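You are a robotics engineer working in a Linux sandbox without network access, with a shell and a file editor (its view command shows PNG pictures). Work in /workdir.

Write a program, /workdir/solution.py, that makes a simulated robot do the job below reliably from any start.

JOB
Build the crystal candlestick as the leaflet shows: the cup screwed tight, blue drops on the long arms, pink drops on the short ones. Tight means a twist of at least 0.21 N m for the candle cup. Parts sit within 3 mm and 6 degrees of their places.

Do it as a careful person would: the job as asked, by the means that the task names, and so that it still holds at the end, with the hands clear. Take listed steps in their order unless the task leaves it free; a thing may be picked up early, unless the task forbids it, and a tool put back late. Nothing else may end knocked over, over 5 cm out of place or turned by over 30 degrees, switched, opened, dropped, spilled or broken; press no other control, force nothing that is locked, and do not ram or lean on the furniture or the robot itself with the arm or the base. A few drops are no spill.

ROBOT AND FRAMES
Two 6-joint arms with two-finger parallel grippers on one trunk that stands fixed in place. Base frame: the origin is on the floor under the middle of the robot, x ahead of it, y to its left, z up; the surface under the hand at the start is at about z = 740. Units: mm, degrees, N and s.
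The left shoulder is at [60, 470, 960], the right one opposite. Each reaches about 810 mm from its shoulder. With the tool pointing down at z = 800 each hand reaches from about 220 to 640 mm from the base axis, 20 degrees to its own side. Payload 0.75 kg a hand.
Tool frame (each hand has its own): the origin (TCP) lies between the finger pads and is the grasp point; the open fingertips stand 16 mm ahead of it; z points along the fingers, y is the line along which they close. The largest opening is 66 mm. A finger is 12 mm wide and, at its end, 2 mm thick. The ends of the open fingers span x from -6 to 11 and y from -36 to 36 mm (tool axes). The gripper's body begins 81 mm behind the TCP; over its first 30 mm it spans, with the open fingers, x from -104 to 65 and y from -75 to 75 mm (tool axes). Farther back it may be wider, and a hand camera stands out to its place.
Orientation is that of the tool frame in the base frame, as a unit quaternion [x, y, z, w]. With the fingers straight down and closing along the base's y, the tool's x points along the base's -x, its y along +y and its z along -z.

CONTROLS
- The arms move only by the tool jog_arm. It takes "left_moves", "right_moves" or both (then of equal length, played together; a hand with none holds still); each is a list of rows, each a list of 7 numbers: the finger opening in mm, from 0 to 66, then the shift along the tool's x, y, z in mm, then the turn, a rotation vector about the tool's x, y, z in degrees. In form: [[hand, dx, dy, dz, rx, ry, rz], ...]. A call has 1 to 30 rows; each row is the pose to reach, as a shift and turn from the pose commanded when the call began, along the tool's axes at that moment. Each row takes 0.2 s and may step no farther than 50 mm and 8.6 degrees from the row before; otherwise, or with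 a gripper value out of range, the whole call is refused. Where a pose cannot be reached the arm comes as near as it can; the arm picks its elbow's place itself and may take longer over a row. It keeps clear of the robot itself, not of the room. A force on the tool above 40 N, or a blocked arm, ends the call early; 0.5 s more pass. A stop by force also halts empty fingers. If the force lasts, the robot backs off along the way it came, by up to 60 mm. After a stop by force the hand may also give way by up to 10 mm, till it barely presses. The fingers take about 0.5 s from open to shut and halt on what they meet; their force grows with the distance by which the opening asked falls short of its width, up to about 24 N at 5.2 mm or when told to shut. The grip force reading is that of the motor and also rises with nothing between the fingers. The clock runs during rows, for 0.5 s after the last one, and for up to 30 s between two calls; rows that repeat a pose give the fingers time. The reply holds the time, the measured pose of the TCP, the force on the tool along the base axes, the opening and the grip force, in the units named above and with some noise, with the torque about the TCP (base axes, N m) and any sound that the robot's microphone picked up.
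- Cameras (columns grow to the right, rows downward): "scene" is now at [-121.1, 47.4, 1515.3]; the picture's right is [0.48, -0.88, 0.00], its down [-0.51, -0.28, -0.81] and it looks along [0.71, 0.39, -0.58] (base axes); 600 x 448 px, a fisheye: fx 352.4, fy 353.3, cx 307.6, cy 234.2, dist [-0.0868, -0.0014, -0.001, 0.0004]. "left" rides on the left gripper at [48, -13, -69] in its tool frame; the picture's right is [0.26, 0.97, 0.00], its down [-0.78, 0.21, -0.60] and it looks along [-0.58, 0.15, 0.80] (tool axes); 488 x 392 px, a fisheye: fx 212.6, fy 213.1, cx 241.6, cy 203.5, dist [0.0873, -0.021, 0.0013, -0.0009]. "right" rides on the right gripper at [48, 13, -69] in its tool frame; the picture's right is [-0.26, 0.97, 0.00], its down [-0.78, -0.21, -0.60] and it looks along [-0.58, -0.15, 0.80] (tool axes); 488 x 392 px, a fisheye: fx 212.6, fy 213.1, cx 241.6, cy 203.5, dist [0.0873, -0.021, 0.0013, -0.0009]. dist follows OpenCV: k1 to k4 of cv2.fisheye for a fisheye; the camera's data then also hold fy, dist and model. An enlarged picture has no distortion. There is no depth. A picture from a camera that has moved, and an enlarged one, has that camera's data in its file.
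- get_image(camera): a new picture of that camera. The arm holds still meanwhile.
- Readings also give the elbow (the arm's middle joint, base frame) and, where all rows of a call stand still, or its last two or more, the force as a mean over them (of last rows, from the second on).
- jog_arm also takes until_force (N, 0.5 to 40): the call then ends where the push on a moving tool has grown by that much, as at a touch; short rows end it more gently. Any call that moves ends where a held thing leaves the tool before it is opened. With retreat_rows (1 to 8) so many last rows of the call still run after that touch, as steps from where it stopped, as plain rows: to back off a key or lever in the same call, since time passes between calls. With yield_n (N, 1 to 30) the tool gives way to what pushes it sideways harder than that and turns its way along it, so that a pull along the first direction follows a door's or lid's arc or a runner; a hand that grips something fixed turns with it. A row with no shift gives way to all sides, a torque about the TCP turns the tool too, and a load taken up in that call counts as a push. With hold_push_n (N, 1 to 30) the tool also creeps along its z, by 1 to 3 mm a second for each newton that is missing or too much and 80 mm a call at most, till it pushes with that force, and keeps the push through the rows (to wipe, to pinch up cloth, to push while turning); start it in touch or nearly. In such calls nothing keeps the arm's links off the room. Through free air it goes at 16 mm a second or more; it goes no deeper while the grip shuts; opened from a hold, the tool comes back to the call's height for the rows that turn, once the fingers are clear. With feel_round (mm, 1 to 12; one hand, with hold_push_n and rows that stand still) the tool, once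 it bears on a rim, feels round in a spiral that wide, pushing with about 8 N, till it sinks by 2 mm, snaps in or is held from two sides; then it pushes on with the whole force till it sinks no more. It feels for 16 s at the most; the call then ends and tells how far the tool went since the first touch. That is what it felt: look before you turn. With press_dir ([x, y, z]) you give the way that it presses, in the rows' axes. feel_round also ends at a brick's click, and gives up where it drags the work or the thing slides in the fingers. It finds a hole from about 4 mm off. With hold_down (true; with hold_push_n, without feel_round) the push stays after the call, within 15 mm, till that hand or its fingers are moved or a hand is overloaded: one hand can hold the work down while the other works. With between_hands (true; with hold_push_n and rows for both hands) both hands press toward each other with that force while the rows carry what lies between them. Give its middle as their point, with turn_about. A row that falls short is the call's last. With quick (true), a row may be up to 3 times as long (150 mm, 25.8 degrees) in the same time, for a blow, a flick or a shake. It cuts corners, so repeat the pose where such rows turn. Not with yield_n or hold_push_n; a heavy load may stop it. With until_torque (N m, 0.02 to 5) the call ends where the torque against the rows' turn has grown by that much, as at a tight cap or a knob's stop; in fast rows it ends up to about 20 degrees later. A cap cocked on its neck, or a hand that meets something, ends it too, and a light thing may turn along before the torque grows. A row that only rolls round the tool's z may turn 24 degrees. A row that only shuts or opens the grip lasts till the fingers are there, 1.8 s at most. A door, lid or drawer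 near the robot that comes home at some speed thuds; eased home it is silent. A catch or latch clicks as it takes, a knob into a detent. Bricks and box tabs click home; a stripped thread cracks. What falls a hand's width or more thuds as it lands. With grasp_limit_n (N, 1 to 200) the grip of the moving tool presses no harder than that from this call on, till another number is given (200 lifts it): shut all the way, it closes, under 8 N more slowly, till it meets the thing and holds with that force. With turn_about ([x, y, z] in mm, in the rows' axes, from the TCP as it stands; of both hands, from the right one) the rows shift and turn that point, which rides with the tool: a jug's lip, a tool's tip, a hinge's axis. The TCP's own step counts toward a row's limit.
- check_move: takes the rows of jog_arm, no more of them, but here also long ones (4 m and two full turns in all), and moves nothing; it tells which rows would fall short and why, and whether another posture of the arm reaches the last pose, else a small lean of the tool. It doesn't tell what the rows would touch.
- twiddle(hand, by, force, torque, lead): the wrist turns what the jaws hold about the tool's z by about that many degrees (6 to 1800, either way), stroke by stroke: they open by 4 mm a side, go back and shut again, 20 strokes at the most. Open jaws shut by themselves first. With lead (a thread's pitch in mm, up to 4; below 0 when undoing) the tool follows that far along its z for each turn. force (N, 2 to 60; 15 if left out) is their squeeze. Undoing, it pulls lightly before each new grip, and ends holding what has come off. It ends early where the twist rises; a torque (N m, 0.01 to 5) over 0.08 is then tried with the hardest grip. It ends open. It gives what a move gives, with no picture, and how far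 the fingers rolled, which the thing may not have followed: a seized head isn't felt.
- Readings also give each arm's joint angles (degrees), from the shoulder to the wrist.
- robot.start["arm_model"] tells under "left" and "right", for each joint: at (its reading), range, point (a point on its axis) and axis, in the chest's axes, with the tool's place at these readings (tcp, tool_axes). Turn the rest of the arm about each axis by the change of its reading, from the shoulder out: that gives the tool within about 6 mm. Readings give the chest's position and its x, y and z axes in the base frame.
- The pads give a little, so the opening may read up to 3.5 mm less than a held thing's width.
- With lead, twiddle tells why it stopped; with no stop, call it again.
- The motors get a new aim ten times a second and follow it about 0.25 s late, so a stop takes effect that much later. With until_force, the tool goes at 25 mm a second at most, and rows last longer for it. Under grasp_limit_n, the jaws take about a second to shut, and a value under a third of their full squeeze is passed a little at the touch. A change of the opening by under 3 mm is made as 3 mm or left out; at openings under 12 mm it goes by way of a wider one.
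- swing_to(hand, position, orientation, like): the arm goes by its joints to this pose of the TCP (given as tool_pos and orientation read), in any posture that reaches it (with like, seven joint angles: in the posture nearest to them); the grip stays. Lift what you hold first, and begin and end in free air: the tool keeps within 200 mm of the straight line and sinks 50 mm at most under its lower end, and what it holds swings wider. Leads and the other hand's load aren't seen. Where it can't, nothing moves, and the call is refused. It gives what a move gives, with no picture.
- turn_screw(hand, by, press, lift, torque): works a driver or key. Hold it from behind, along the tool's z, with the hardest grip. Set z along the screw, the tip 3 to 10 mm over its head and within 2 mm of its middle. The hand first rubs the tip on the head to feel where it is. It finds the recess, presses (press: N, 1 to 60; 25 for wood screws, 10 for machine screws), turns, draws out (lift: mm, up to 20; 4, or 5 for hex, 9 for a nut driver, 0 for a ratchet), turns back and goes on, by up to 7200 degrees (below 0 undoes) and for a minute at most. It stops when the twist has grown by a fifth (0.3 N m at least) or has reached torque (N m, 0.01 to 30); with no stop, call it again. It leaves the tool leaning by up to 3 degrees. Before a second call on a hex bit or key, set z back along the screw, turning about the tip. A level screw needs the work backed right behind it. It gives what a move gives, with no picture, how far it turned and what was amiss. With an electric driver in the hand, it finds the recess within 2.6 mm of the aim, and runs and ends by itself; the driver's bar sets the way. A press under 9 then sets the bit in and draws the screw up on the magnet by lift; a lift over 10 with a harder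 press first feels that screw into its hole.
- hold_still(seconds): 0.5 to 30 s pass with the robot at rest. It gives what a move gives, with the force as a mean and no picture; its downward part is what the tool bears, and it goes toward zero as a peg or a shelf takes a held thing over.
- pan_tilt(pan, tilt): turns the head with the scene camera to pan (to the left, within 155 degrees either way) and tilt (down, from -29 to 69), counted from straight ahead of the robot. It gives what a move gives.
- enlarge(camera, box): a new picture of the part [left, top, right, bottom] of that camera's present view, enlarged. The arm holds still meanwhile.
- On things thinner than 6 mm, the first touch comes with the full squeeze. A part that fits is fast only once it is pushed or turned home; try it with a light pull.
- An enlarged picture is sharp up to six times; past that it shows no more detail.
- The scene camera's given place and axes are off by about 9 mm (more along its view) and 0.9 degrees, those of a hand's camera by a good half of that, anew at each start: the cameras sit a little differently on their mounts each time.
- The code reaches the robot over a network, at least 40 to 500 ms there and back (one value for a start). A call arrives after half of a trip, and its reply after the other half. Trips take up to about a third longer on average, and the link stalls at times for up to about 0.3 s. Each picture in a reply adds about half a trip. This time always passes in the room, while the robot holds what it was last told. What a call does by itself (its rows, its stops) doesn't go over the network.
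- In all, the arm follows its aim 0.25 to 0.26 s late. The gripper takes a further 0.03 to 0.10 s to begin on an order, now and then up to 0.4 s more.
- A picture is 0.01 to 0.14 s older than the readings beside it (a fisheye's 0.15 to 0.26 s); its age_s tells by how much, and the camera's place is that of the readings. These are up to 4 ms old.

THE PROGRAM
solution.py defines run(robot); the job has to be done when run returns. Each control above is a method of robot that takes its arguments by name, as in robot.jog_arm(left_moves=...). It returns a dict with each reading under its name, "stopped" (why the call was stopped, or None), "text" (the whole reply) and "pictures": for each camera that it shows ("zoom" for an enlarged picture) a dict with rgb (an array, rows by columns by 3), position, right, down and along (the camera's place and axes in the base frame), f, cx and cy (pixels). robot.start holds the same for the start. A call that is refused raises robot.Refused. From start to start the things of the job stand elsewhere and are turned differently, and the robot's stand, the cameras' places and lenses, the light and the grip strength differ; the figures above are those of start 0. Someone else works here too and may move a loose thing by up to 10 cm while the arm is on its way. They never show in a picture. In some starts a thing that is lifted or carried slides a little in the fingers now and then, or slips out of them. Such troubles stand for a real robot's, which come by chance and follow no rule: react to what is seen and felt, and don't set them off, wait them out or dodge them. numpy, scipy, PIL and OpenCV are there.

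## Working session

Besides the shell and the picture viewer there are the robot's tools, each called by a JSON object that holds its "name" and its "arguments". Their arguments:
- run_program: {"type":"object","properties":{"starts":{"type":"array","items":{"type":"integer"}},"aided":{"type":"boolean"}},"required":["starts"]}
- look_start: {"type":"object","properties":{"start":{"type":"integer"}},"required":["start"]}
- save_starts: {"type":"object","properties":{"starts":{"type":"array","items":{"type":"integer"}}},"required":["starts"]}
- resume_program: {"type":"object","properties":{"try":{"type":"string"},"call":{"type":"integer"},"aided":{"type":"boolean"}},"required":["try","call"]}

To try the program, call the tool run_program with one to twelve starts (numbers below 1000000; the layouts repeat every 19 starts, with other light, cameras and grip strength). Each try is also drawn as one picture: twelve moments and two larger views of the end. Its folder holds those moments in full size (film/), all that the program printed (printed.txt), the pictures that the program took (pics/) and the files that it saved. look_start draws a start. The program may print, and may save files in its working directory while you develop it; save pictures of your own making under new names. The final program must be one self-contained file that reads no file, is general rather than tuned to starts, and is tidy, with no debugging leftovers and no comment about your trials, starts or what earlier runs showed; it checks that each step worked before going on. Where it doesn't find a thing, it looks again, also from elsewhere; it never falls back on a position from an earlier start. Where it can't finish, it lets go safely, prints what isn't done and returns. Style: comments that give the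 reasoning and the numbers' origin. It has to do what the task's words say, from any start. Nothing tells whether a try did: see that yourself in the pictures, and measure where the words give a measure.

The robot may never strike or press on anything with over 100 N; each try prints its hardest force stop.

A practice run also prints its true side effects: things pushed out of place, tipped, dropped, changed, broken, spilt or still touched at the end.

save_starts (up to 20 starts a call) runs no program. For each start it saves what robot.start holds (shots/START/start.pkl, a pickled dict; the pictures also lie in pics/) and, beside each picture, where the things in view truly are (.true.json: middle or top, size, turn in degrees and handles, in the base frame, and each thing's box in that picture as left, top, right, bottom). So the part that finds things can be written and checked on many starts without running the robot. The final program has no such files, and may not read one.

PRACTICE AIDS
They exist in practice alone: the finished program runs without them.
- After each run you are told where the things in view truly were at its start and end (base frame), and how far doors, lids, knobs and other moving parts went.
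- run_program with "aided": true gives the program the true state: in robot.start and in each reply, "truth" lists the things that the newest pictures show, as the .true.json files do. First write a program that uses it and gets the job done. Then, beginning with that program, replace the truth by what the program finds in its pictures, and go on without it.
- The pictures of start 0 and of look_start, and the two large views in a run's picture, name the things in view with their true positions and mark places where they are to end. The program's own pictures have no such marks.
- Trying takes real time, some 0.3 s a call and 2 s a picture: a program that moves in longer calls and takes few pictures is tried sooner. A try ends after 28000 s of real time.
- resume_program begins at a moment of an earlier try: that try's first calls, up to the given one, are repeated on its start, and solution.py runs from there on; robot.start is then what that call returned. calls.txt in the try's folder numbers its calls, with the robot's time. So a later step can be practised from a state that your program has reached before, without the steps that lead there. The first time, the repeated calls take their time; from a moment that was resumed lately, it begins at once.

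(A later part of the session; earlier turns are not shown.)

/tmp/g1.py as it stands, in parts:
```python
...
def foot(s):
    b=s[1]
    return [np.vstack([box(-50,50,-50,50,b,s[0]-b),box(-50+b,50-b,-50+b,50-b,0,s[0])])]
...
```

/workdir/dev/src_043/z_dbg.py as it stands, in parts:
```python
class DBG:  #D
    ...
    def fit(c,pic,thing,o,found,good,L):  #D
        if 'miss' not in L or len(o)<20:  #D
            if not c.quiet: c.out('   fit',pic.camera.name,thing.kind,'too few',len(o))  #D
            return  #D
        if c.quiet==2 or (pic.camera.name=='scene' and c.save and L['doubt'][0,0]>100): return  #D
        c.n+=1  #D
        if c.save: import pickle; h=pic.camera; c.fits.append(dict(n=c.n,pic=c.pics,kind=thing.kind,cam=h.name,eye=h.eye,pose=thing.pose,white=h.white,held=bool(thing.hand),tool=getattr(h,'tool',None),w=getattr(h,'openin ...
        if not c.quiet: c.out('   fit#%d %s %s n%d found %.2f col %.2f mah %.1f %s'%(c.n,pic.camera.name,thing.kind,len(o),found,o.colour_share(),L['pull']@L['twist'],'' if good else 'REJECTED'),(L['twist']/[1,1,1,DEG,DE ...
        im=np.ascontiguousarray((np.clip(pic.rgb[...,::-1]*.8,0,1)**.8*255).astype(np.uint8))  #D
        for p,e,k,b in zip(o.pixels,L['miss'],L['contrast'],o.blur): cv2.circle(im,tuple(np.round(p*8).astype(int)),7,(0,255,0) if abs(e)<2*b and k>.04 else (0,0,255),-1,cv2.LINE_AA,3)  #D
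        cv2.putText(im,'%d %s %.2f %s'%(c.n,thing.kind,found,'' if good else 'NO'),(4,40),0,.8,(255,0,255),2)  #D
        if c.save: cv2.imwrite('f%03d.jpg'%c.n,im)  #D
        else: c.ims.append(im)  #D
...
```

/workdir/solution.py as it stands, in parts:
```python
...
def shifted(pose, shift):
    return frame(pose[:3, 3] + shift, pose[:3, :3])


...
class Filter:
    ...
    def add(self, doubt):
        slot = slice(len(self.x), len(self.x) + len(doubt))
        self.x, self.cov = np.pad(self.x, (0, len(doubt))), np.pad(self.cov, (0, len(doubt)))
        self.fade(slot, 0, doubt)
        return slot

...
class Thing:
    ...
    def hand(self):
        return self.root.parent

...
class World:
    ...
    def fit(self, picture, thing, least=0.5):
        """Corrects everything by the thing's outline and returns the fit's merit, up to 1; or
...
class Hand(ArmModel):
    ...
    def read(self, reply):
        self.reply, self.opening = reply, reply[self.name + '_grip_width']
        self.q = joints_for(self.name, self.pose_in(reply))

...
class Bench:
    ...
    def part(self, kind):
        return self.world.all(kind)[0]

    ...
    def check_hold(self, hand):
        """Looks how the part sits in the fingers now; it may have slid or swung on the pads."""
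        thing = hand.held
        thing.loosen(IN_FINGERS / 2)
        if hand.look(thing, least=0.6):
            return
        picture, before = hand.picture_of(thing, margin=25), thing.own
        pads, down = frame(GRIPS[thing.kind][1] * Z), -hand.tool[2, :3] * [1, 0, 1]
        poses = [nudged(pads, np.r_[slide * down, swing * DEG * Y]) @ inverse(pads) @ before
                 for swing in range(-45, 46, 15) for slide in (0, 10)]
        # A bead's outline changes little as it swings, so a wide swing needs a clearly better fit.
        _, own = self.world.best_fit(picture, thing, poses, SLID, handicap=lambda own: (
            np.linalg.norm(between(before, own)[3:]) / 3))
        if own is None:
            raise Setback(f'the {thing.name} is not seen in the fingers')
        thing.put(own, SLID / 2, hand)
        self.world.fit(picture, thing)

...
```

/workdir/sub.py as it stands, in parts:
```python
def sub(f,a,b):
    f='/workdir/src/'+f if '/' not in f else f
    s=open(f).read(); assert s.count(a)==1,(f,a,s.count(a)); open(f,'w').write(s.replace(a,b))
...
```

```bash
cd /workdir && sed -n 1990,2441p solution.py
```

```text
            with suppress(Setback):
                self.confirm(self.nearer_hand(thing.place), thing)
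        self.look_again()
        for hand in self.hands:
            if hand.held:
                self.set_aside(hand.held)
                self.look_again()


# ---------------------------------------------------------------- the leaflet's steps

# Heights over the table of a part's underside: where it first meets the candlestick, and where
# it comes to sit. The cup stops on its thread's first turn, 4 mm over the crown's hub.
CUP_SEAT = CROWN_SEAT + HUB_HEIGHT
MEETS = {'round bead': STEM_TOP, 'long bead': STEM_TOP, 'crown': STEM_TOP, 'cup': STEM_TOP,
         'candle': CUP_SEAT + 31}
SEAT = {'round bead': COLLAR_TOP, 'long bead': COLLAR_TOP + 42, 'crown': CROWN_SEAT,
        'cup': CUP_SEAT + 4, 'candle': CUP_SEAT + 14}
STEM_END = lathe([(8, 110), (8, STEM_TOP)], 4)
PITCH = 1.0
ON_HOOK = spread([1.5, 1.5, 0.5], 3)      # doubt about a drop just hung
BEFORE_HOOK = 30, 20      # where a ring starts for its hook: this far beyond it and this high
# Each turn of the candlestick shakes the drops inward by some 0.2 mm. They are hung that much
# farther out for each turn that they have ahead, about four for the blue and one for the pink.
CREEP = {'blue': 0.8, 'pink': 0.2}
# N m: a little over the 0.21 asked for, and so much over it that one reading leaves no doubt.
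TIGHT, AMPLY_TIGHT = 0.22, 0.27


def on_hook(colour, hook, beyond=-8.0, height=-4.5, flip=0.0):
    """A drop's pose in the crown's frame, its ring's centre that far beyond the arm's end and that
    high. Left out, they give the middle of the notch, where the ring rests on the arm."""
    outward = hook * 45 * DEG
    return upright((ARM_LENGTH[colour] + beyond) * level(outward)
                   + (height + RING_RADIUS - DROP_HEIGHT[colour]) * Z, outward + flip)


def hanging_cost(hand, colour, crown, hook, flip, grip, points, least=CLEARANCE):
    """The cost of bringing a drop to this hook with this grip, and of leaving it there."""
    seated = crown.pose @ on_hook(colour, hook, flip=flip)
    before = crown.pose @ on_hook(colour, hook, *BEFORE_HOOK, flip)
    if PLATFORM.distance(before[:3, 3]) < 25:
        return np.inf
    return pose_cost(hand, [seated @ grip, before @ grip, backed(seated @ grip, 45)], points,
                     opening_for(colour), least)


class Job(Bench):
    """The leaflet's steps. What is done is read from the world, so a step can be taken anew."""

    def __init__(self, robot):
        super().__init__(robot)
        self.tightened, self.drops_checked = 0.0, False

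    def place_foot(self):
        """Stands the foot where both hands can work at it, with room all round."""
        foot = self.part('foot')
        if foot.missing:
            raise Setback('the foot is nowhere to be seen')
        self.site, in_way = building_site(self.world, self.table)
        for thing in in_way:
            self.set_aside(thing)
        if level_distance(self.site, foot.place) > 5:
            goals = turned(self.site)
            hand = self.fetch(foot, goals, 15)
            if not hand:
                raise Setback('the foot is out of reach')
            self.set_down(hand, goals)

    def foot_placed(self):
        return self.site is not None and (self.part('long bead').built_in or
                                          level_distance(self.part('foot').place, self.site) < 25)

    def sight_candlestick(self, hand, just_turned=False):
        """Finds it by the crown once that is on."""
        foot, crown = self.part('foot'), self.part('crown')
        foot.loosen(LEFT_ALONE)
        if not crown.built_in:
            return self.sight(hand, foot)
        picture = hand.picture_of(crown, margin=5 + 20 * just_turned)
        # Even with long and short arms mixed up, over half of the crown's outline fits.
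        if not just_turned and self.world.fit(picture, crown, 0.8):
            return
        poses = [upright(foot.place, foot.yaw + angle * DEG) for angle in range(-45, 45, 10)]
        _, pose = self.world.best_fit(picture, crown, poses, LET_GO + LEFT_ALONE, 0.6, foot)
        if pose is None:
            raise Setback('the candlestick is not where it was')
        # Quarter turns leave the crown alike; the drops that hang on it tell them apart.
        drops = [thing for thing in self.world.things if thing.parent is crown]
        merits = {}
        for yaw in heading(pose[:, 0]) + np.arange(4) * 90 * DEG:
            expected = np.cos(yaw - heading(poses[4][:, 0]))
            foot.put(upright(on_table(pose)[:3, 3], yaw), LET_GO)
            merits[yaw] = 0.2 * expected + sum(self.world.colour_share(picture, d) for d in drops)
        foot.put(upright(foot.place, max(merits, key=merits.get)), LET_GO)
        self.world.fit(picture, crown)

    def mount(self, kind):
        """Puts a bead, the crown, the cup or the candle onto the candlestick from above."""
        thing, foot = self.part(kind), self.part('foot')
        top, seat = MEETS[kind], SEAT[kind]
        # The stem's end would reach the gripper's body before the round bead is quite down.
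        lowest = seat + 16 * (kind == 'round bead')
        goals = turned(foot.place + lowest * Z, 90 if kind == 'crown' else 15, foot.yaw)
        hand = self.fetch(thing, goals, top + 30 - lowest)
        if not hand:
            return self.make_way(thing)
        yaw = heading(self.choose_goal(hand, goals, top + 30 - lowest)[:, 0]) - foot.yaw
        hand.seat = upright(seat * Z, yaw), foot
        for attempt in range(5):
            # After two misses the aim itself is in doubt, so it is then tried round about.
            shift = 1.6 * (attempt > 1) * level(attempt * 120 * DEG)
            self.aim_at_stem(hand, yaw, top, lowest, shift)
            if self.lower(hand, top, lowest):
                break
            hand.move(shifted(hand.tool, (top + 15 + TABLE - thing.place[2]) * Z), 0.3, learn=False)
        else:
            raise Setback(f'the {kind} does not go into its place')
        self.let_go(hand, upright(seat * Z, thing.yaw - foot.yaw),
                    spread(0.3, [0.3, 0.3, 1.5]), foot)
        hand.move(shifted(hand.tool, (top + 35 - lowest) * Z))
        self.sight_candlestick(hand)
        self.confirm(hand, thing)

    def aim_at_stem(self, hand, yaw, top, lowest, shift):
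        """Looks at the stem past the part, from two heights, and ends 6 mm over it."""
        thing, foot, crown = hand.held, self.part('foot'), self.part('crown')

        def tool(height, shift=0.0):
            return upright(foot.place + height * Z + shift, foot.yaw + yaw) @ inverse(thing.own)

        aside = -level(heading(tool(top)[:, 0]))
        aside *= next((share for share in (1, 0.7, 0.4)
                       if np.isfinite(strain(hand, tool(top + 30, 30 * share * aside), 3))), 0)
        self.reach(hand, tool(top + 30, 30 * aside))
        self.check_hold(hand)
        self.sight_candlestick(hand)
        self.choose_goal(hand, [tool(lowest) @ thing.own], top + 12 - lowest)
        hand.move(tool(top + 12, 20 * aside))
        hand.look(*((crown,) if crown.built_in else (foot, STEM_END)))
        hand.look(thing)
        hand.move(tool(top + 6, shift), 0.3)
        hand.look(crown if crown.built_in else foot)
        hand.settle(tool(top + 6, shift), 0.7)

    def lower(self, hand, top, lowest):
        """Straight down in stages; False if the part stays up."""
        thing, foot = hand.held, self.part('foot')
        start = shifted(hand.tool_at(hand.wanted), (TABLE - thing.place[2]) * Z)
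        for height in sorted({max(lowest, top - 7), max(lowest, top - 20), lowest}, reverse=True):
            hand.move(shifted(start, height * Z), 0.12 if height > top - 25 else 0.3, learn=False)
            last = height == lowest and thing.kind != 'round bead'
            if last or thing.place[2] > TABLE + height + 3:
                hand.press(3, 4)
            if thing.place[2] > TABLE + height + (1.8 if thing.kind == 'cup' else 4):
                return False
        return True

    def grip_cup(self, roll):
        """Grips the cup from straight above, with the wrist wound to this angle."""
        cup = self.part('cup')

        def tool(hand, rise, roll):
            q = hand.joints_to(upright(cup.place + rise * Z) @ grip_pose('cup', 0, 0))
            return hand.tool_at(np.r_[q[:5], MIRROR[hand.name] * roll])

        hand = self.nearer_hand(cup.place)
        if np.linalg.norm(hand.tool[:3, 3] - cup.place) > 45:
            hand.grip = opening_for('cup')
            self.reach(hand, tool(hand, 55, 0))
            self.sight_candlestick(hand)
            hand.move(tool(hand, 0, 0))
        hand.roll(roll - MIRROR[hand.name] * hand.wanted[5], 22 * DEG)
        self.sight_candlestick(hand)
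        hand.move(tool(hand, 0, roll), 0.3)
        hand.settle(tool(hand, 0, roll), 0.8)
        hand.fingers(0)
        if not hand.grips(GRIPS['cup'][2]):
            raise Setback(f'the fingers shut to {hand.opening:.0f} mm on the cup')
        return hand

    def leave_cup(self, hand):
        hand.fingers(opening_for('cup'))
        hand.move(backed(hand.tool, 55), learn=False)

    def screw_cup(self):
        """Runs the cup down in long strokes, then tightens it in small steps.

        By its own weight the foot holds only some 0.13 N m, so the hand bears down on it as it
        turns: with 3 to 6 N, since from about 9 N the fingers slide down the cup.
        """
        cup, foot = self.part('cup'), self.part('foot')
        for _ in range(9):
            hand = self.grip_cup(-150 * DEG)
            hand.press(2)
            seated = hand.roll(300 * DEG, 6 * DEG, until_torque=0.1)['stopped']
            cup.base = upright(max(CUP_SEAT, cup.base[2, 3] - PITCH * 300 / 360) * Z)
            if seated:
                break
            hand.fingers(opening_for('cup'))
        self.leave_cup(hand)
        cup.base = upright(CUP_SEAT * Z)
        for attempt in range(8):
            hand = self.grip_cup((20 * attempt - 90) * DEG)
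            hand.press(3.5 + 0.4 * attempt)
            most = 0.0
            for _ in range(16):
                hand.roll(2 * DEG, DEG)
                twist = hand.twist()
                most = max(most, twist)
                if most >= AMPLY_TIGHT or (most > 0.1 and twist < most - 0.08):
                    break
            self.leave_cup(hand)
            self.tightened = max(self.tightened, most)
            if most >= AMPLY_TIGHT:
                return
        if self.tightened < TIGHT:
            raise Setback('the cup does not get tight')

    def turn_candlestick(self, angle):
        """By the cup and clockwise, which can only tighten it. With most of the weight taken up,
        the foot turns more easily than the cup does between the fingers."""
        foot, hand = self.part('foot'), self.grip_cup(-angle / 2)
        before = hand.q[5]
        hand.press(-4)
        hand.roll(angle + 2 * DEG, 3 * DEG)
        foot.put(upright(foot.place, foot.yaw - abs(hand.q[5] - before)), LET_GO)
        hand.press(1)
        self.leave_cup(hand)
        self.sight_candlestick(hand, just_turned=True)

    def way_to_hang(self, drop, hooks):
        """The best (cost, hand, grip, hook, flip) to bring this drop to one of the hooks."""
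        crown, points, best = self.part('crown'), self.world.obstacles([drop]), (np.inf,)
        for cost, hand, grip in ways_to_take(self.hands, drop):
            for hook, flip in itertools.product(hooks, (0, np.pi)):
                total = cost + hanging_cost(hand, drop.kind, crown, hook, flip, grip, points)
                if total < best[0]:
                    best = total, hand, grip, hook, flip
        return best

    def turn_for(self, drop, plan):
        """First turns the candlestick if that makes the planned way much easier; returns it."""
        foot = self.part('foot')
        if plan()[0] > 3:
            stood, costs = foot.base, {}
            for angle in np.arange(0, 290, 15) * DEG:
                foot.base = nudged(stood, np.r_[0, 0, 0, -angle * Z])
                costs[angle] = plan()[0] + angle / 2 + (angle > 0)
            foot.base = stood
            if min(costs, key=costs.get):
                self.turn_candlestick(min(costs, key=costs.get))
        cost, *way = plan()
        if np.isinf(cost) and not drop.lies:
            raise Setback(f'the hook of the {drop.name} is out of reach')
        return way

    def hang(self, colour):
        """Hangs the nearest drop of this colour."""
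        drops = [drop for drop in self.world.all(colour) if not (drop.built_in or drop.missing)]
        if not drops:
            raise Setback(f'no {colour} drop is to be seen')
        drop = min(drops, key=lambda drop: (not drop.lies, drop.place[0]))
        taken = [round(heading(other.own[:3, 3]) / (45 * DEG)) % 8
                 for other in self.world.all(colour) if other.built_in]
        hooks = [hook for hook in range(colour == 'pink', 8, 2) if hook not in taken]
        way = self.turn_for(drop, partial(self.way_to_hang, drop, hooks))
        if not way:
            return self.make_way(drop)
        hand, grip, hook, flip = way
        self.take(hand, drop, grip)
        hand.move(shifted(hand.tool, 32 * Z), 0.25)
        self.thread(hand, hook, flip)
        self.release_drop(hand, on_hook(colour, hook, flip=flip))
        self.centre_drop(hand, drop, grip, CREEP[colour])

    def release_drop(self, hand, seat):
        """Lowers the ring into the notch, so that it does not fall and swing, and leaves it."""
        hand.move(shifted(hand.tool_at(hand.wanted), -8 * Z), 0.1, learn=False)
        self.let_go(hand, seat, ON_HOOK, self.part('crown'))
        hand.move(backed(hand.tool, 45), 0.3)

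    def centre_drop(self, hand, drop, grip, lead=0.0):
        """Shifts a hanging drop till it is that far outward of its notch's middle.

        The ring can slide along the notch by 4 mm either way; all else gravity sets right.
        """
        seat = drop.base
        for attempt in range(4):
            off = self.measure_hanging(hand, drop)[0] - lead
            if (abs(off) < 1.6 and lean_of(drop.pose) < 5 * DEG) or attempt == 3:
                return
            outward = level(heading(drop.place - self.part('foot').place))
            self.take(hand, drop, grip)
            lifted = shifted(hand.tool, 7 * Z)
            hand.move(lifted, 0.12)
            hand.settle(shifted(lifted, -off * outward), 0.6)
            self.release_drop(hand, seat)

    def stray_drops(self):
        """Measures the drops from three sides; returns those near the 3 mm and 6 degrees."""
        crown = self.part('crown')
        hand, seen = self.nearer_hand(crown.place), set()
        drops = [thing for thing in self.world.things if thing.parent is crown]
        for drop in drops:
            drop.put(drop.base, ON_HOOK, crown)
        for tool in varied(hand, viewpoints(hand, crown.place, 110), 3):
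            self.reach(hand, tool)
            self.sight_candlestick(hand)
            seen.update(drop for drop in drops if self.look_at_hook(hand, drop, drop.base, False))
        for drop in drops:
            if drop not in seen:
                self.confirm(hand, drop)
        return [drop for drop in drops
                if np.linalg.norm(self.creep(drop)) > 2.3 or lean_of(drop.pose) > 5 * DEG]

    def way_to_shift(self, drop):
        """The best (cost, hand, grip) to take a drop that hangs."""
        return min(ways_to_take(self.hands, drop), key=lambda way: way[0], default=(np.inf,))

    def check_drops(self):
        """Turning the candlestick shakes the drops that already hang, so all are looked over."""
        for _ in range(3):
            strays = self.stray_drops()
            if not strays:
                break
            for drop in strays:
                hand, grip = self.turn_for(drop, partial(self.way_to_shift, drop))
                hand.grip = opening_for(drop.kind)
                self.reach(hand, backed(drop.pose @ grip, 45))
                drop.put(drop.base, ON_HOOK, drop.parent)
                self.centre_drop(hand, drop, grip)
        self.drops_checked = True

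    def off_seat(self, drop, seat, point):
        """How far this point of the drop lies outward, sideways and up from where it belongs."""
        crown = self.part('crown')
        off = carry(inverse(crown.pose) @ drop.pose, point) - carry(seat, point)
        return off @ turn(heading(seat[:3, 3]) * Z)

    def creep(self, drop):
        """The like for the middle of a hanging drop."""
        return self.off_seat(drop, drop.base, DROP_HEIGHT[drop.kind] / 2 * Z)

    def look_at_hook(self, hand, drop, seat, whole=True):
        """The whole crown, then arm and drop in one picture, so that the camera's errors cancel."""
        crown = self.part('crown')
        if whole:
            self.part('foot').loosen(LEFT_ALONE / 4)
            hand.look(crown)
        around = carry(inverse(drop.pose) @ crown.pose @ seat,
                       lathe([(20, DROP_HEIGHT[drop.kind])], 4))
        picture = hand.picture_of(drop, np.vstack([HULLS[drop.kind].corners, around]))
        return self.world.fit(picture, crown) and self.world.fit(picture, drop)

    def thread(self, hand, hook, flip):
        """Brings the ring over the arm's end post, and ends with it 8 mm over its seat."""
        crown, drop = self.part('crown'), hand.held
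        seat = on_hook(drop.kind, hook, flip=flip)

        def tool(beyond, height):
            return crown.pose @ on_hook(drop.kind, hook, beyond, height, flip) @ inverse(drop.own)

        for _ in range(3):
            self.reach(hand, tool(*BEFORE_HOOK))
            hand.seat = seat, crown
            self.check_hold(hand)
            self.sight_candlestick(hand)
            if np.isinf(hanging_cost(hand, drop.kind, crown, hook, flip, inverse(drop.own),
                                     self.world.obstacles(), BAREST)):
                raise Setback(f'the {drop.name} has to be taken anew')
            if np.linalg.norm(between(hand.tool, tool(*BEFORE_HOOK)) / spread(10, 6)) > 1:
                continue
            # The ring clears the arm's end post, 8 mm high, with its centre 4 mm up.
            hand.move(tool(10, 4), 0.3)
            self.look_at_hook(hand, drop, seat)
            hand.settle(tool(10, 4), 1.0)
            outside = hand.tool
            hand.move(tool(-8, 4), 0.12)
            drop.loosen(IN_FINGERS)
            seen = self.look_at_hook(hand, drop, seat)
            # The ring's hole is 15 mm wide, which leaves the arm 5 mm of play to each side.
            if seen and all(abs(self.off_seat(drop, seat, drop.pivot) - 8.5 * Z) < [4.5, 4.5, 5]):
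                hand.settle(tool(-8, 3), 0.8, 3)
                return
            hand.move(outside, 0.12)
            hand.move(tool(*BEFORE_HOOK), 0.3)
        raise Setback(f'the {drop.name} does not go onto its hook')

    def measure_hanging(self, hand, drop):
        """Its creep. The hand that hung it looks along the arm, so it also looks from across."""
        ring = carry(drop.pose, drop.pivot)
        outward = level(heading(ring - self.part('foot').place))

        def along_arm(tool):
            ray = carry(tool, hand.mount[:3, 3]) - ring
            return abs(ray @ outward) / np.linalg.norm(ray)

        seen = self.look_at_hook(hand, drop, drop.base)
        for tool in sorted(viewpoints(hand, ring, 85), key=along_arm)[:1]:
            self.reach(hand, tool)
            seen = self.look_at_hook(hand, drop, drop.base) or seen
        if not seen:
            self.confirm(hand, drop)
        return self.creep(drop)

    def steps(self):
        """For each step: its name, whether it is done, and how it is done."""
        yield 'find the parts', self.table is not None, self.find_all
        yield 'stand the foot within reach', self.foot_placed(), self.place_foot
        for kind in ('round bead', 'long bead', 'crown', 'cup'):
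            yield f'put on the {kind}', self.part(kind).built_in, partial(self.mount, kind)
        yield 'screw the cup tight', self.tightened >= TIGHT, self.screw_cup
        for colour, number in itertools.product(DROP_HEIGHT, range(1, 5)):
            hung = sum(drop.built_in for drop in self.world.all(colour))
            yield f'hang {colour} drop {number}', hung >= number, partial(self.hang, colour)
        yield 'look the drops over', self.drops_checked, self.check_drops
        yield 'put in the candle', self.part('candle').built_in, partial(self.mount, 'candle')
        yield 'take the hands away', all(hand.parked for hand in self.hands), self.overview

    def open_steps(self):
        return [(name, step) for name, done, step in self.steps() if not done]

    @staticmethod
    def attempt(name, action):
        try:
            action()
        except Exception as why:      # whatever it is, the hands still have to be cleared
            print(f'Could not {name}: {why}.')
            return False
        return True

    def build(self):
        """Always takes the first step that is not done, and each seven times at the most."""
        tries = Counter()
        while self.open_steps():
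            name, step = self.open_steps()[0]
            tries[name] += 1
            if tries[name] > 7:
                break
            if not (self.attempt(name, step)
                    or any(self.attempt('clear the hands', partial(self.recover, anyhow))
                           for anyhow in (False, False, False, True, True))):
                break
        if self.open_steps():
            print('Not done:', ', '.join(name for name, _ in self.open_steps()))
        else:
            print(f'The candlestick is built; the cup took {self.tightened:.2f} N m.')


def run(robot):
    Job(robot).build()
```

```bash
cd /workdir && awk 'length>100{print FILENAME": "FNR": "length}' solution.py; grep -n "DBG\|#D\|open(\|truth\|pickle" solution.py; python3 - <<'E'
import ast,re,collections
s=open('solution.py').read(); t=ast.parse(s)
names=collections.Counter(re.findall(r'[A-Za-z_]\w*',s))
defs=set()
for n in ast.walk(t):
    if isinstance(n,(ast.FunctionDef,ast.ClassDef)): defs.add(n.name)
    if isinstance(n,ast.Name) and isinstance(n.ctx,ast.Store): defs.add(n.id)
    if isinstance(n,ast.Attribute) and isinstance(n.ctx,ast.Store): defs.add(n.attr)
    if isinstance(n,ast.arg): defs.add(n.arg)
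print('once:',[d for d in defs if names[d]<2])
# unused locals / args
for f in ast.walk(t):
    if isinstance(f,ast.FunctionDef):
        st={n.id for n in ast.walk(f) if isinstance(n,ast.Name) and isinstance(n.ctx,ast.Store)}|{a.arg for a in f.args.args}
        ld={n.id for n in ast.walk(f) if isinstance(n,ast.Name) and isinstance(n.ctx,ast.Load)}
        u=st-ld-{'_','self'}
        if u: print(f.name,u)
# attributes stored but never loaded
sa={n.attr for n in ast.walk(t) if isinstance(n,ast.Attribute) and isinstance(n.ctx,ast.Store)}
la={n.attr for n in ast.walk(t) if isinstance(n,ast.Attribute) and isinstance(n.ctx,ast.Load)}
print('attrs',sa-la)
E
grep -n -i "trial\|start \|run \|practice\|earlier" solution.py | head -20; time python3 dev/t7.py "range(19)" 2>&1 | tail -5
```

```text
once: ['__len__']
lower {'foot'}
screw_cup {'foot'}
attrs set()
421:        run = np.r_[0, np.cumsum(lengths)]
1169:        start = self.tool_at(self.wanted)
1287:        start = self.wanted
1353:        errors, along = self.errors, self.camera.start + 2
1355:        trials = [(0.75, x, cov)]
1360:            trials.append((merit, errors.x, errors.cov))
1361:        _, errors.x, errors.cov = max(trials, key=lambda trial: trial[0])
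1536:    """Yields so many of these tool poses, each as unlike the earlier ones in posture as can be."""
1565:    share = np.clip((off * run).sum(-1) / ((run * run).sum(-1) + 1e-9), 0, 1)
2138:        start = shifted(hand.tool_at(hand.wanted), (TABLE - thing.place[2]) * Z)
14 ok [320.  65.] down round|down foot|t75|t90|t60|t90|t90 23s
15 ok [360.  60.] down cup|down candl|down foot|t60|t90|t90|t60|t90|t60 23s
16 ok [305.  50.] down foot|t60|t90|t90|t60|t90 25s
17 ok [325.  65.] down foot|t105|t90|t60|t90|t90 19s
18 ok [305.  20.] down foot|cr1 round|t75|t105|t120 16s
real	7m9.154s
user	7m8.083s
sys	0m0.164s
```

```bash
cd /workdir && grep -n "#D" src/i_job.py | head -40; grep -n "trial" src/*.py; cat sub.py
```

```text
86:        DBG.say('   quarters', np.array(list(merits.values())), 'off by', wrapped(max(merits, key=merits.get) - heading(poses[4][:, 0])) / DEG - 5)  #D
100:        DBG.step('bring', thing.kind)  #D
138:        DBG.mark(self, 'over ' + thing.kind)  #D
149:            DBG.say('   down to', height, 'is at', thing.place - foot.place, hand.reply[hand.name + '_contact_force'], DBG.rel(self, thing))  #D
192:            DBG.say('   stroke', hand.q[5] / DEG, DBG.rel(self, cup))  #D
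199:        DBG.mark(self, 'seated')  #D
210:            DBG.say('   tightened', most, DBG.rel(self, cup))  #D
221:        DBG.step('turn by', angle / DEG)  #D
225:        DBG.say('   lifted', DBG.rel(self, foot))  #D
227:        DBG.say('   turned', DBG.rel(self, foot), hand.twist())  #D
257:        DBG.mark(self, 'drop cost %.1f' % cost)  #D
281:        DBG.say('   threaded', DBG.rel(self, hand.held))  #D
317:            DBG.say('   inspected', drop.kind, drop in seen, self.off_seat(drop, drop.base, drop.pivot), self.creep(drop), lean_of(drop.pose) / DEG, DBG.rel(self, drop))  #D
382:            DBG.say('   before', DBG.rel(self, drop))  #D
391:            DBG.say('   NOT THREADED', self.off_seat(drop, seat, drop.pivot), DBG.rel(self, drop))  #D
411:        DBG.say('   released', self.creep(drop), self.off_seat(drop, drop.base, drop.pivot), lean_of(drop.pose) / DEG, DBG.rel(self, drop))  #D
436:            DBG.error(why)  #D
438:            DBG.step('SETBACK', name, why)  #D
450:            DBG.mark(self, name)  #D
455:        DBG.final(self)  #D
463:    robot = DBG.start(robot)  #D
src/f_hand.py:336:        trials = [(0.75, x, cov)]
src/f_hand.py:341:            trials.append((merit, errors.x, errors.cov))
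src/f_hand.py:342:        _, errors.x, errors.cov = max(trials, key=lambda trial: trial[0])
def sub(f,a,b):
    f='/workdir/src/'+f if '/' not in f else f
    s=open(f).read(); assert s.count(a)==1,(f,a,s.count(a)); open(f,'w').write(s.replace(a,b))
def cut(f,a,b,new):
    f='/workdir/src/'+f if '/' not in f else f
    s=open(f).read(); assert s.count(a)==1,(f,a,s.count(a)); i=s.index(a); j=s.index(b,i+1) if b else len(s); open(f,'w').write(s[:i]+new+s[j:])
```

```bash
cd /workdir && python3 - <<'E'
from sub import *
sub('i_job.py',"""        thing, foot = hand.held, self.part('foot')
        start = shifted(""","""        thing = hand.held
        start = shifted(""")
sub('i_job.py',"thing.place - foot.place, hand.reply","thing.place - self.part('foot').place, hand.reply")
sub('i_job.py',"""        cup, foot = self.part('cup'), self.part('foot')
        for _ in range(9):""","""        cup = self.part('cup')
        for _ in range(9):""")
sub('f_hand.py',"trials = [(0.75, x, cov)]","fits = [(0.75, x, cov)]")
sub('f_hand.py',"trials.append(","fits.append(")
sub('f_hand.py',"max(trials, key=lambda trial: trial[0])","max(fits, key=lambda fit: fit[0])")
E
grep -n "foot" src/i_job.py | sed -n 1,200p | awk -F: '$1>140 && $1<215'; python3 build.py final && python3 -m py_compile solution.py && cp solution.py dev/final_044.py
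```

```text
149:            DBG.say('   down to', height, 'is at', thing.place - self.part('foot').place, hand.reply[hand.name + '_contact_force'], DBG.rel(self, thing))  #D
184:        By its own weight the foot holds only some 0.13 N m, so the hand bears down on it as it
```

{"name": "run_program", "arguments": {"starts": [74,75]}}

```text
start 74: the program ran to its end; ended at 1103 s after 652 calls; force stops 0; side effects: none; picture: runs/044_start74/film.png
truly, at the start (base frame, mm): candlestick foot middle [456.0, 48.0, 817.0], turned 53.0 degrees; round stem bead middle [307.0, -124.0, 761.0], turned 91.0 degrees; long stem bead middle [530.0, -365.0, 768.0], turned 90.0 degrees; hook crown middle [443.0, 260.0, 748.0], turned -77.0 degrees; candle middle [286.0, -273.0, 775.0], turned 117.0 degrees; long prism drop middle [371.0, -205.0, 789.0], turned 7.0 degrees; long prism drop middle [417.0, -199.0, 789.0], turned 7.0 degrees; long prism drop middle [462.0, -194.0, 789.0], turned 7.0 degrees; long prism drop middle [508.0, -189.0, 789.0], turned 7.0 degrees; short prism drop middle [421.0, -270.0, 778.0], turned 0.0 degrees; short prism drop middle [467.0, -270.0, 778.0], turned 0.0 degrees; short prism drop middle [513.0, -270.0, 778.0], turned 0.0 degrees; short prism drop middle [559.0, -270.0, 778.0], turned 0.0 degrees; candle cup middle [611.0, -47.0, 755.0], turned 107.0 degrees; drop holder middle [440.0, -197.0, 753.0], turned -83.0 degrees; drop holder middle [490.0, -270.0, 753.0], turned -90.0 degrees
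truly, at the end (base frame, mm): candlestick foot middle [327.0, 68.0, 817.0], turned -47.0 degrees; round stem bead middle [327.0, 68.0, 793.0], turned 78.0 degrees; long stem bead middle [327.0, 67.0, 842.0], turned 14.0 degrees; hook crown middle [327.0, 68.0, 878.0], turned 132.0 degrees; candle middle [326.0, 68.0, 934.0], turned 25.0 degrees; long prism drop middle [274.0, 124.0, 834.0], turned -47.0 degrees; long prism drop middle [272.0, 16.0, 834.0], turned 42.0 degrees; long prism drop middle [379.0, 12.0, 834.0], turned 132.0 degrees; long prism drop middle [383.0, 119.0, 834.0], turned -138.0 degrees; short prism drop middle [380.0, 66.0, 845.0], turned 177.0 degrees; short prism drop middle [328.0, 121.0, 845.0], turned -93.0 degrees; short prism drop middle [272.0, 69.0, 845.0], turned -2.0 degrees; short prism drop middle [326.0, 13.0, 845.0], turned 87.0 degrees; candle cup middle [327.0, 68.0, 901.0], turned 7.0 degrees; drop holder middle [489.0, -270.0, 753.0], turned -90.0 degrees; drop holder middle [439.0, -197.0, 753.0], turned -83.0 degrees
The candlestick is built; the cup took 0.28 N m.

start 75: the program ran to its end; ended at 1004 s after 602 calls; force stops 0; side effects: none; picture: runs/044_start75/film.png
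truly, at the start (base frame, mm): candlestick foot middle [493.0, 2.0, 817.0], turned -87.0 degrees; round stem bead middle [605.0, -110.0, 761.0], turned 88.0 degrees; long stem bead middle [433.0, -105.0, 768.0], turned 133.0 degrees; hook crown middle [509.0, 197.0, 748.0], turned -81.0 degrees; candle middle [379.0, 164.0, 775.0], turned 98.0 degrees; long prism drop middle [464.0, -199.0, 789.0], turned 10.0 degrees; long prism drop middle [510.0, -191.0, 789.0], turned 10.0 degrees; long prism drop middle [555.0, -184.0, 789.0], turned 10.0 degrees; long prism drop middle [600.0, -176.0, 789.0], turned 10.0 degrees; short prism drop middle [340.0, -302.0, 778.0], turned 13.0 degrees; short prism drop middle [385.0, -292.0, 778.0], turned 13.0 degrees; short prism drop middle [430.0, -282.0, 778.0], turned 13.0 degrees; short prism drop middle [475.0, -271.0, 778.0], turned 13.0 degrees; candle cup middle [585.0, 62.0, 755.0], turned 152.0 degrees; drop holder middle [407.0, -287.0, 753.0], turned -77.0 degrees; drop holder middle [532.0, -187.0, 753.0], turned -80.0 degrees
truly, at the end (base frame, mm): candlestick foot middle [316.0, 8.0, 817.0], turned 13.0 degrees; round stem bead middle [316.0, 9.0, 793.0], turned -58.0 degrees; long stem bead middle [315.0, 9.0, 842.0], turned -119.0 degrees; hook crown middle [316.0, 9.0, 878.0], turned 13.0 degrees; candle middle [316.0, 8.0, 934.0], turned 58.0 degrees; long prism drop middle [389.0, 27.0, 834.0], turned -167.0 degrees; long prism drop middle [297.0, 83.0, 834.0], turned -77.0 degrees; long prism drop middle [331.0, -64.0, 834.0], turned -77.0 degrees; long prism drop middle [241.0, -9.0, 835.0], turned 13.0 degrees; short prism drop middle [270.0, 36.0, 845.0], turned -32.0 degrees; short prism drop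 middle [343.0, 55.0, 845.0], turned -122.0 degrees; short prism drop middle [288.0, -38.0, 845.0], turned 58.0 degrees; short prism drop middle [362.0, -20.0, 845.0], turned 148.0 degrees; candle cup middle [316.0, 8.0, 901.0], turned -143.0 degrees; drop holder middle [407.0, -287.0, 753.0], turned -77.0 degrees
The candlestick is built; the cup took 0.30 N m.
```

View /workdir/runs/044_start75/film.png

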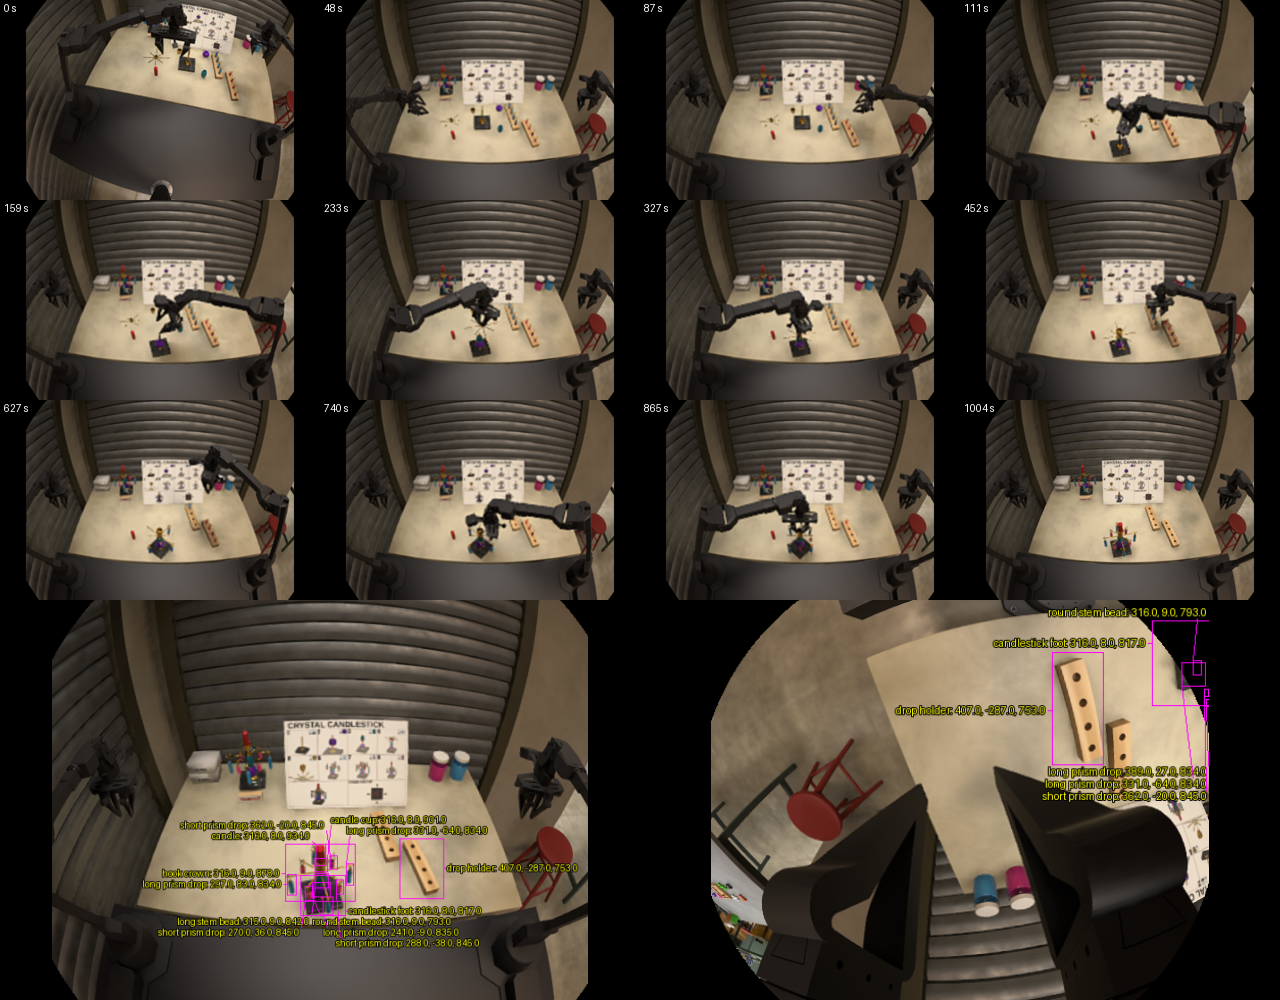

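```bash
cd /workdir; ls runs/044_start75 | head; cat runs/044_start75/printed.txt
```

```text
calls.txt
film
film.png
pics
printed.txt
solution.py
The candlestick is built; the cup took 0.30 N m.
```

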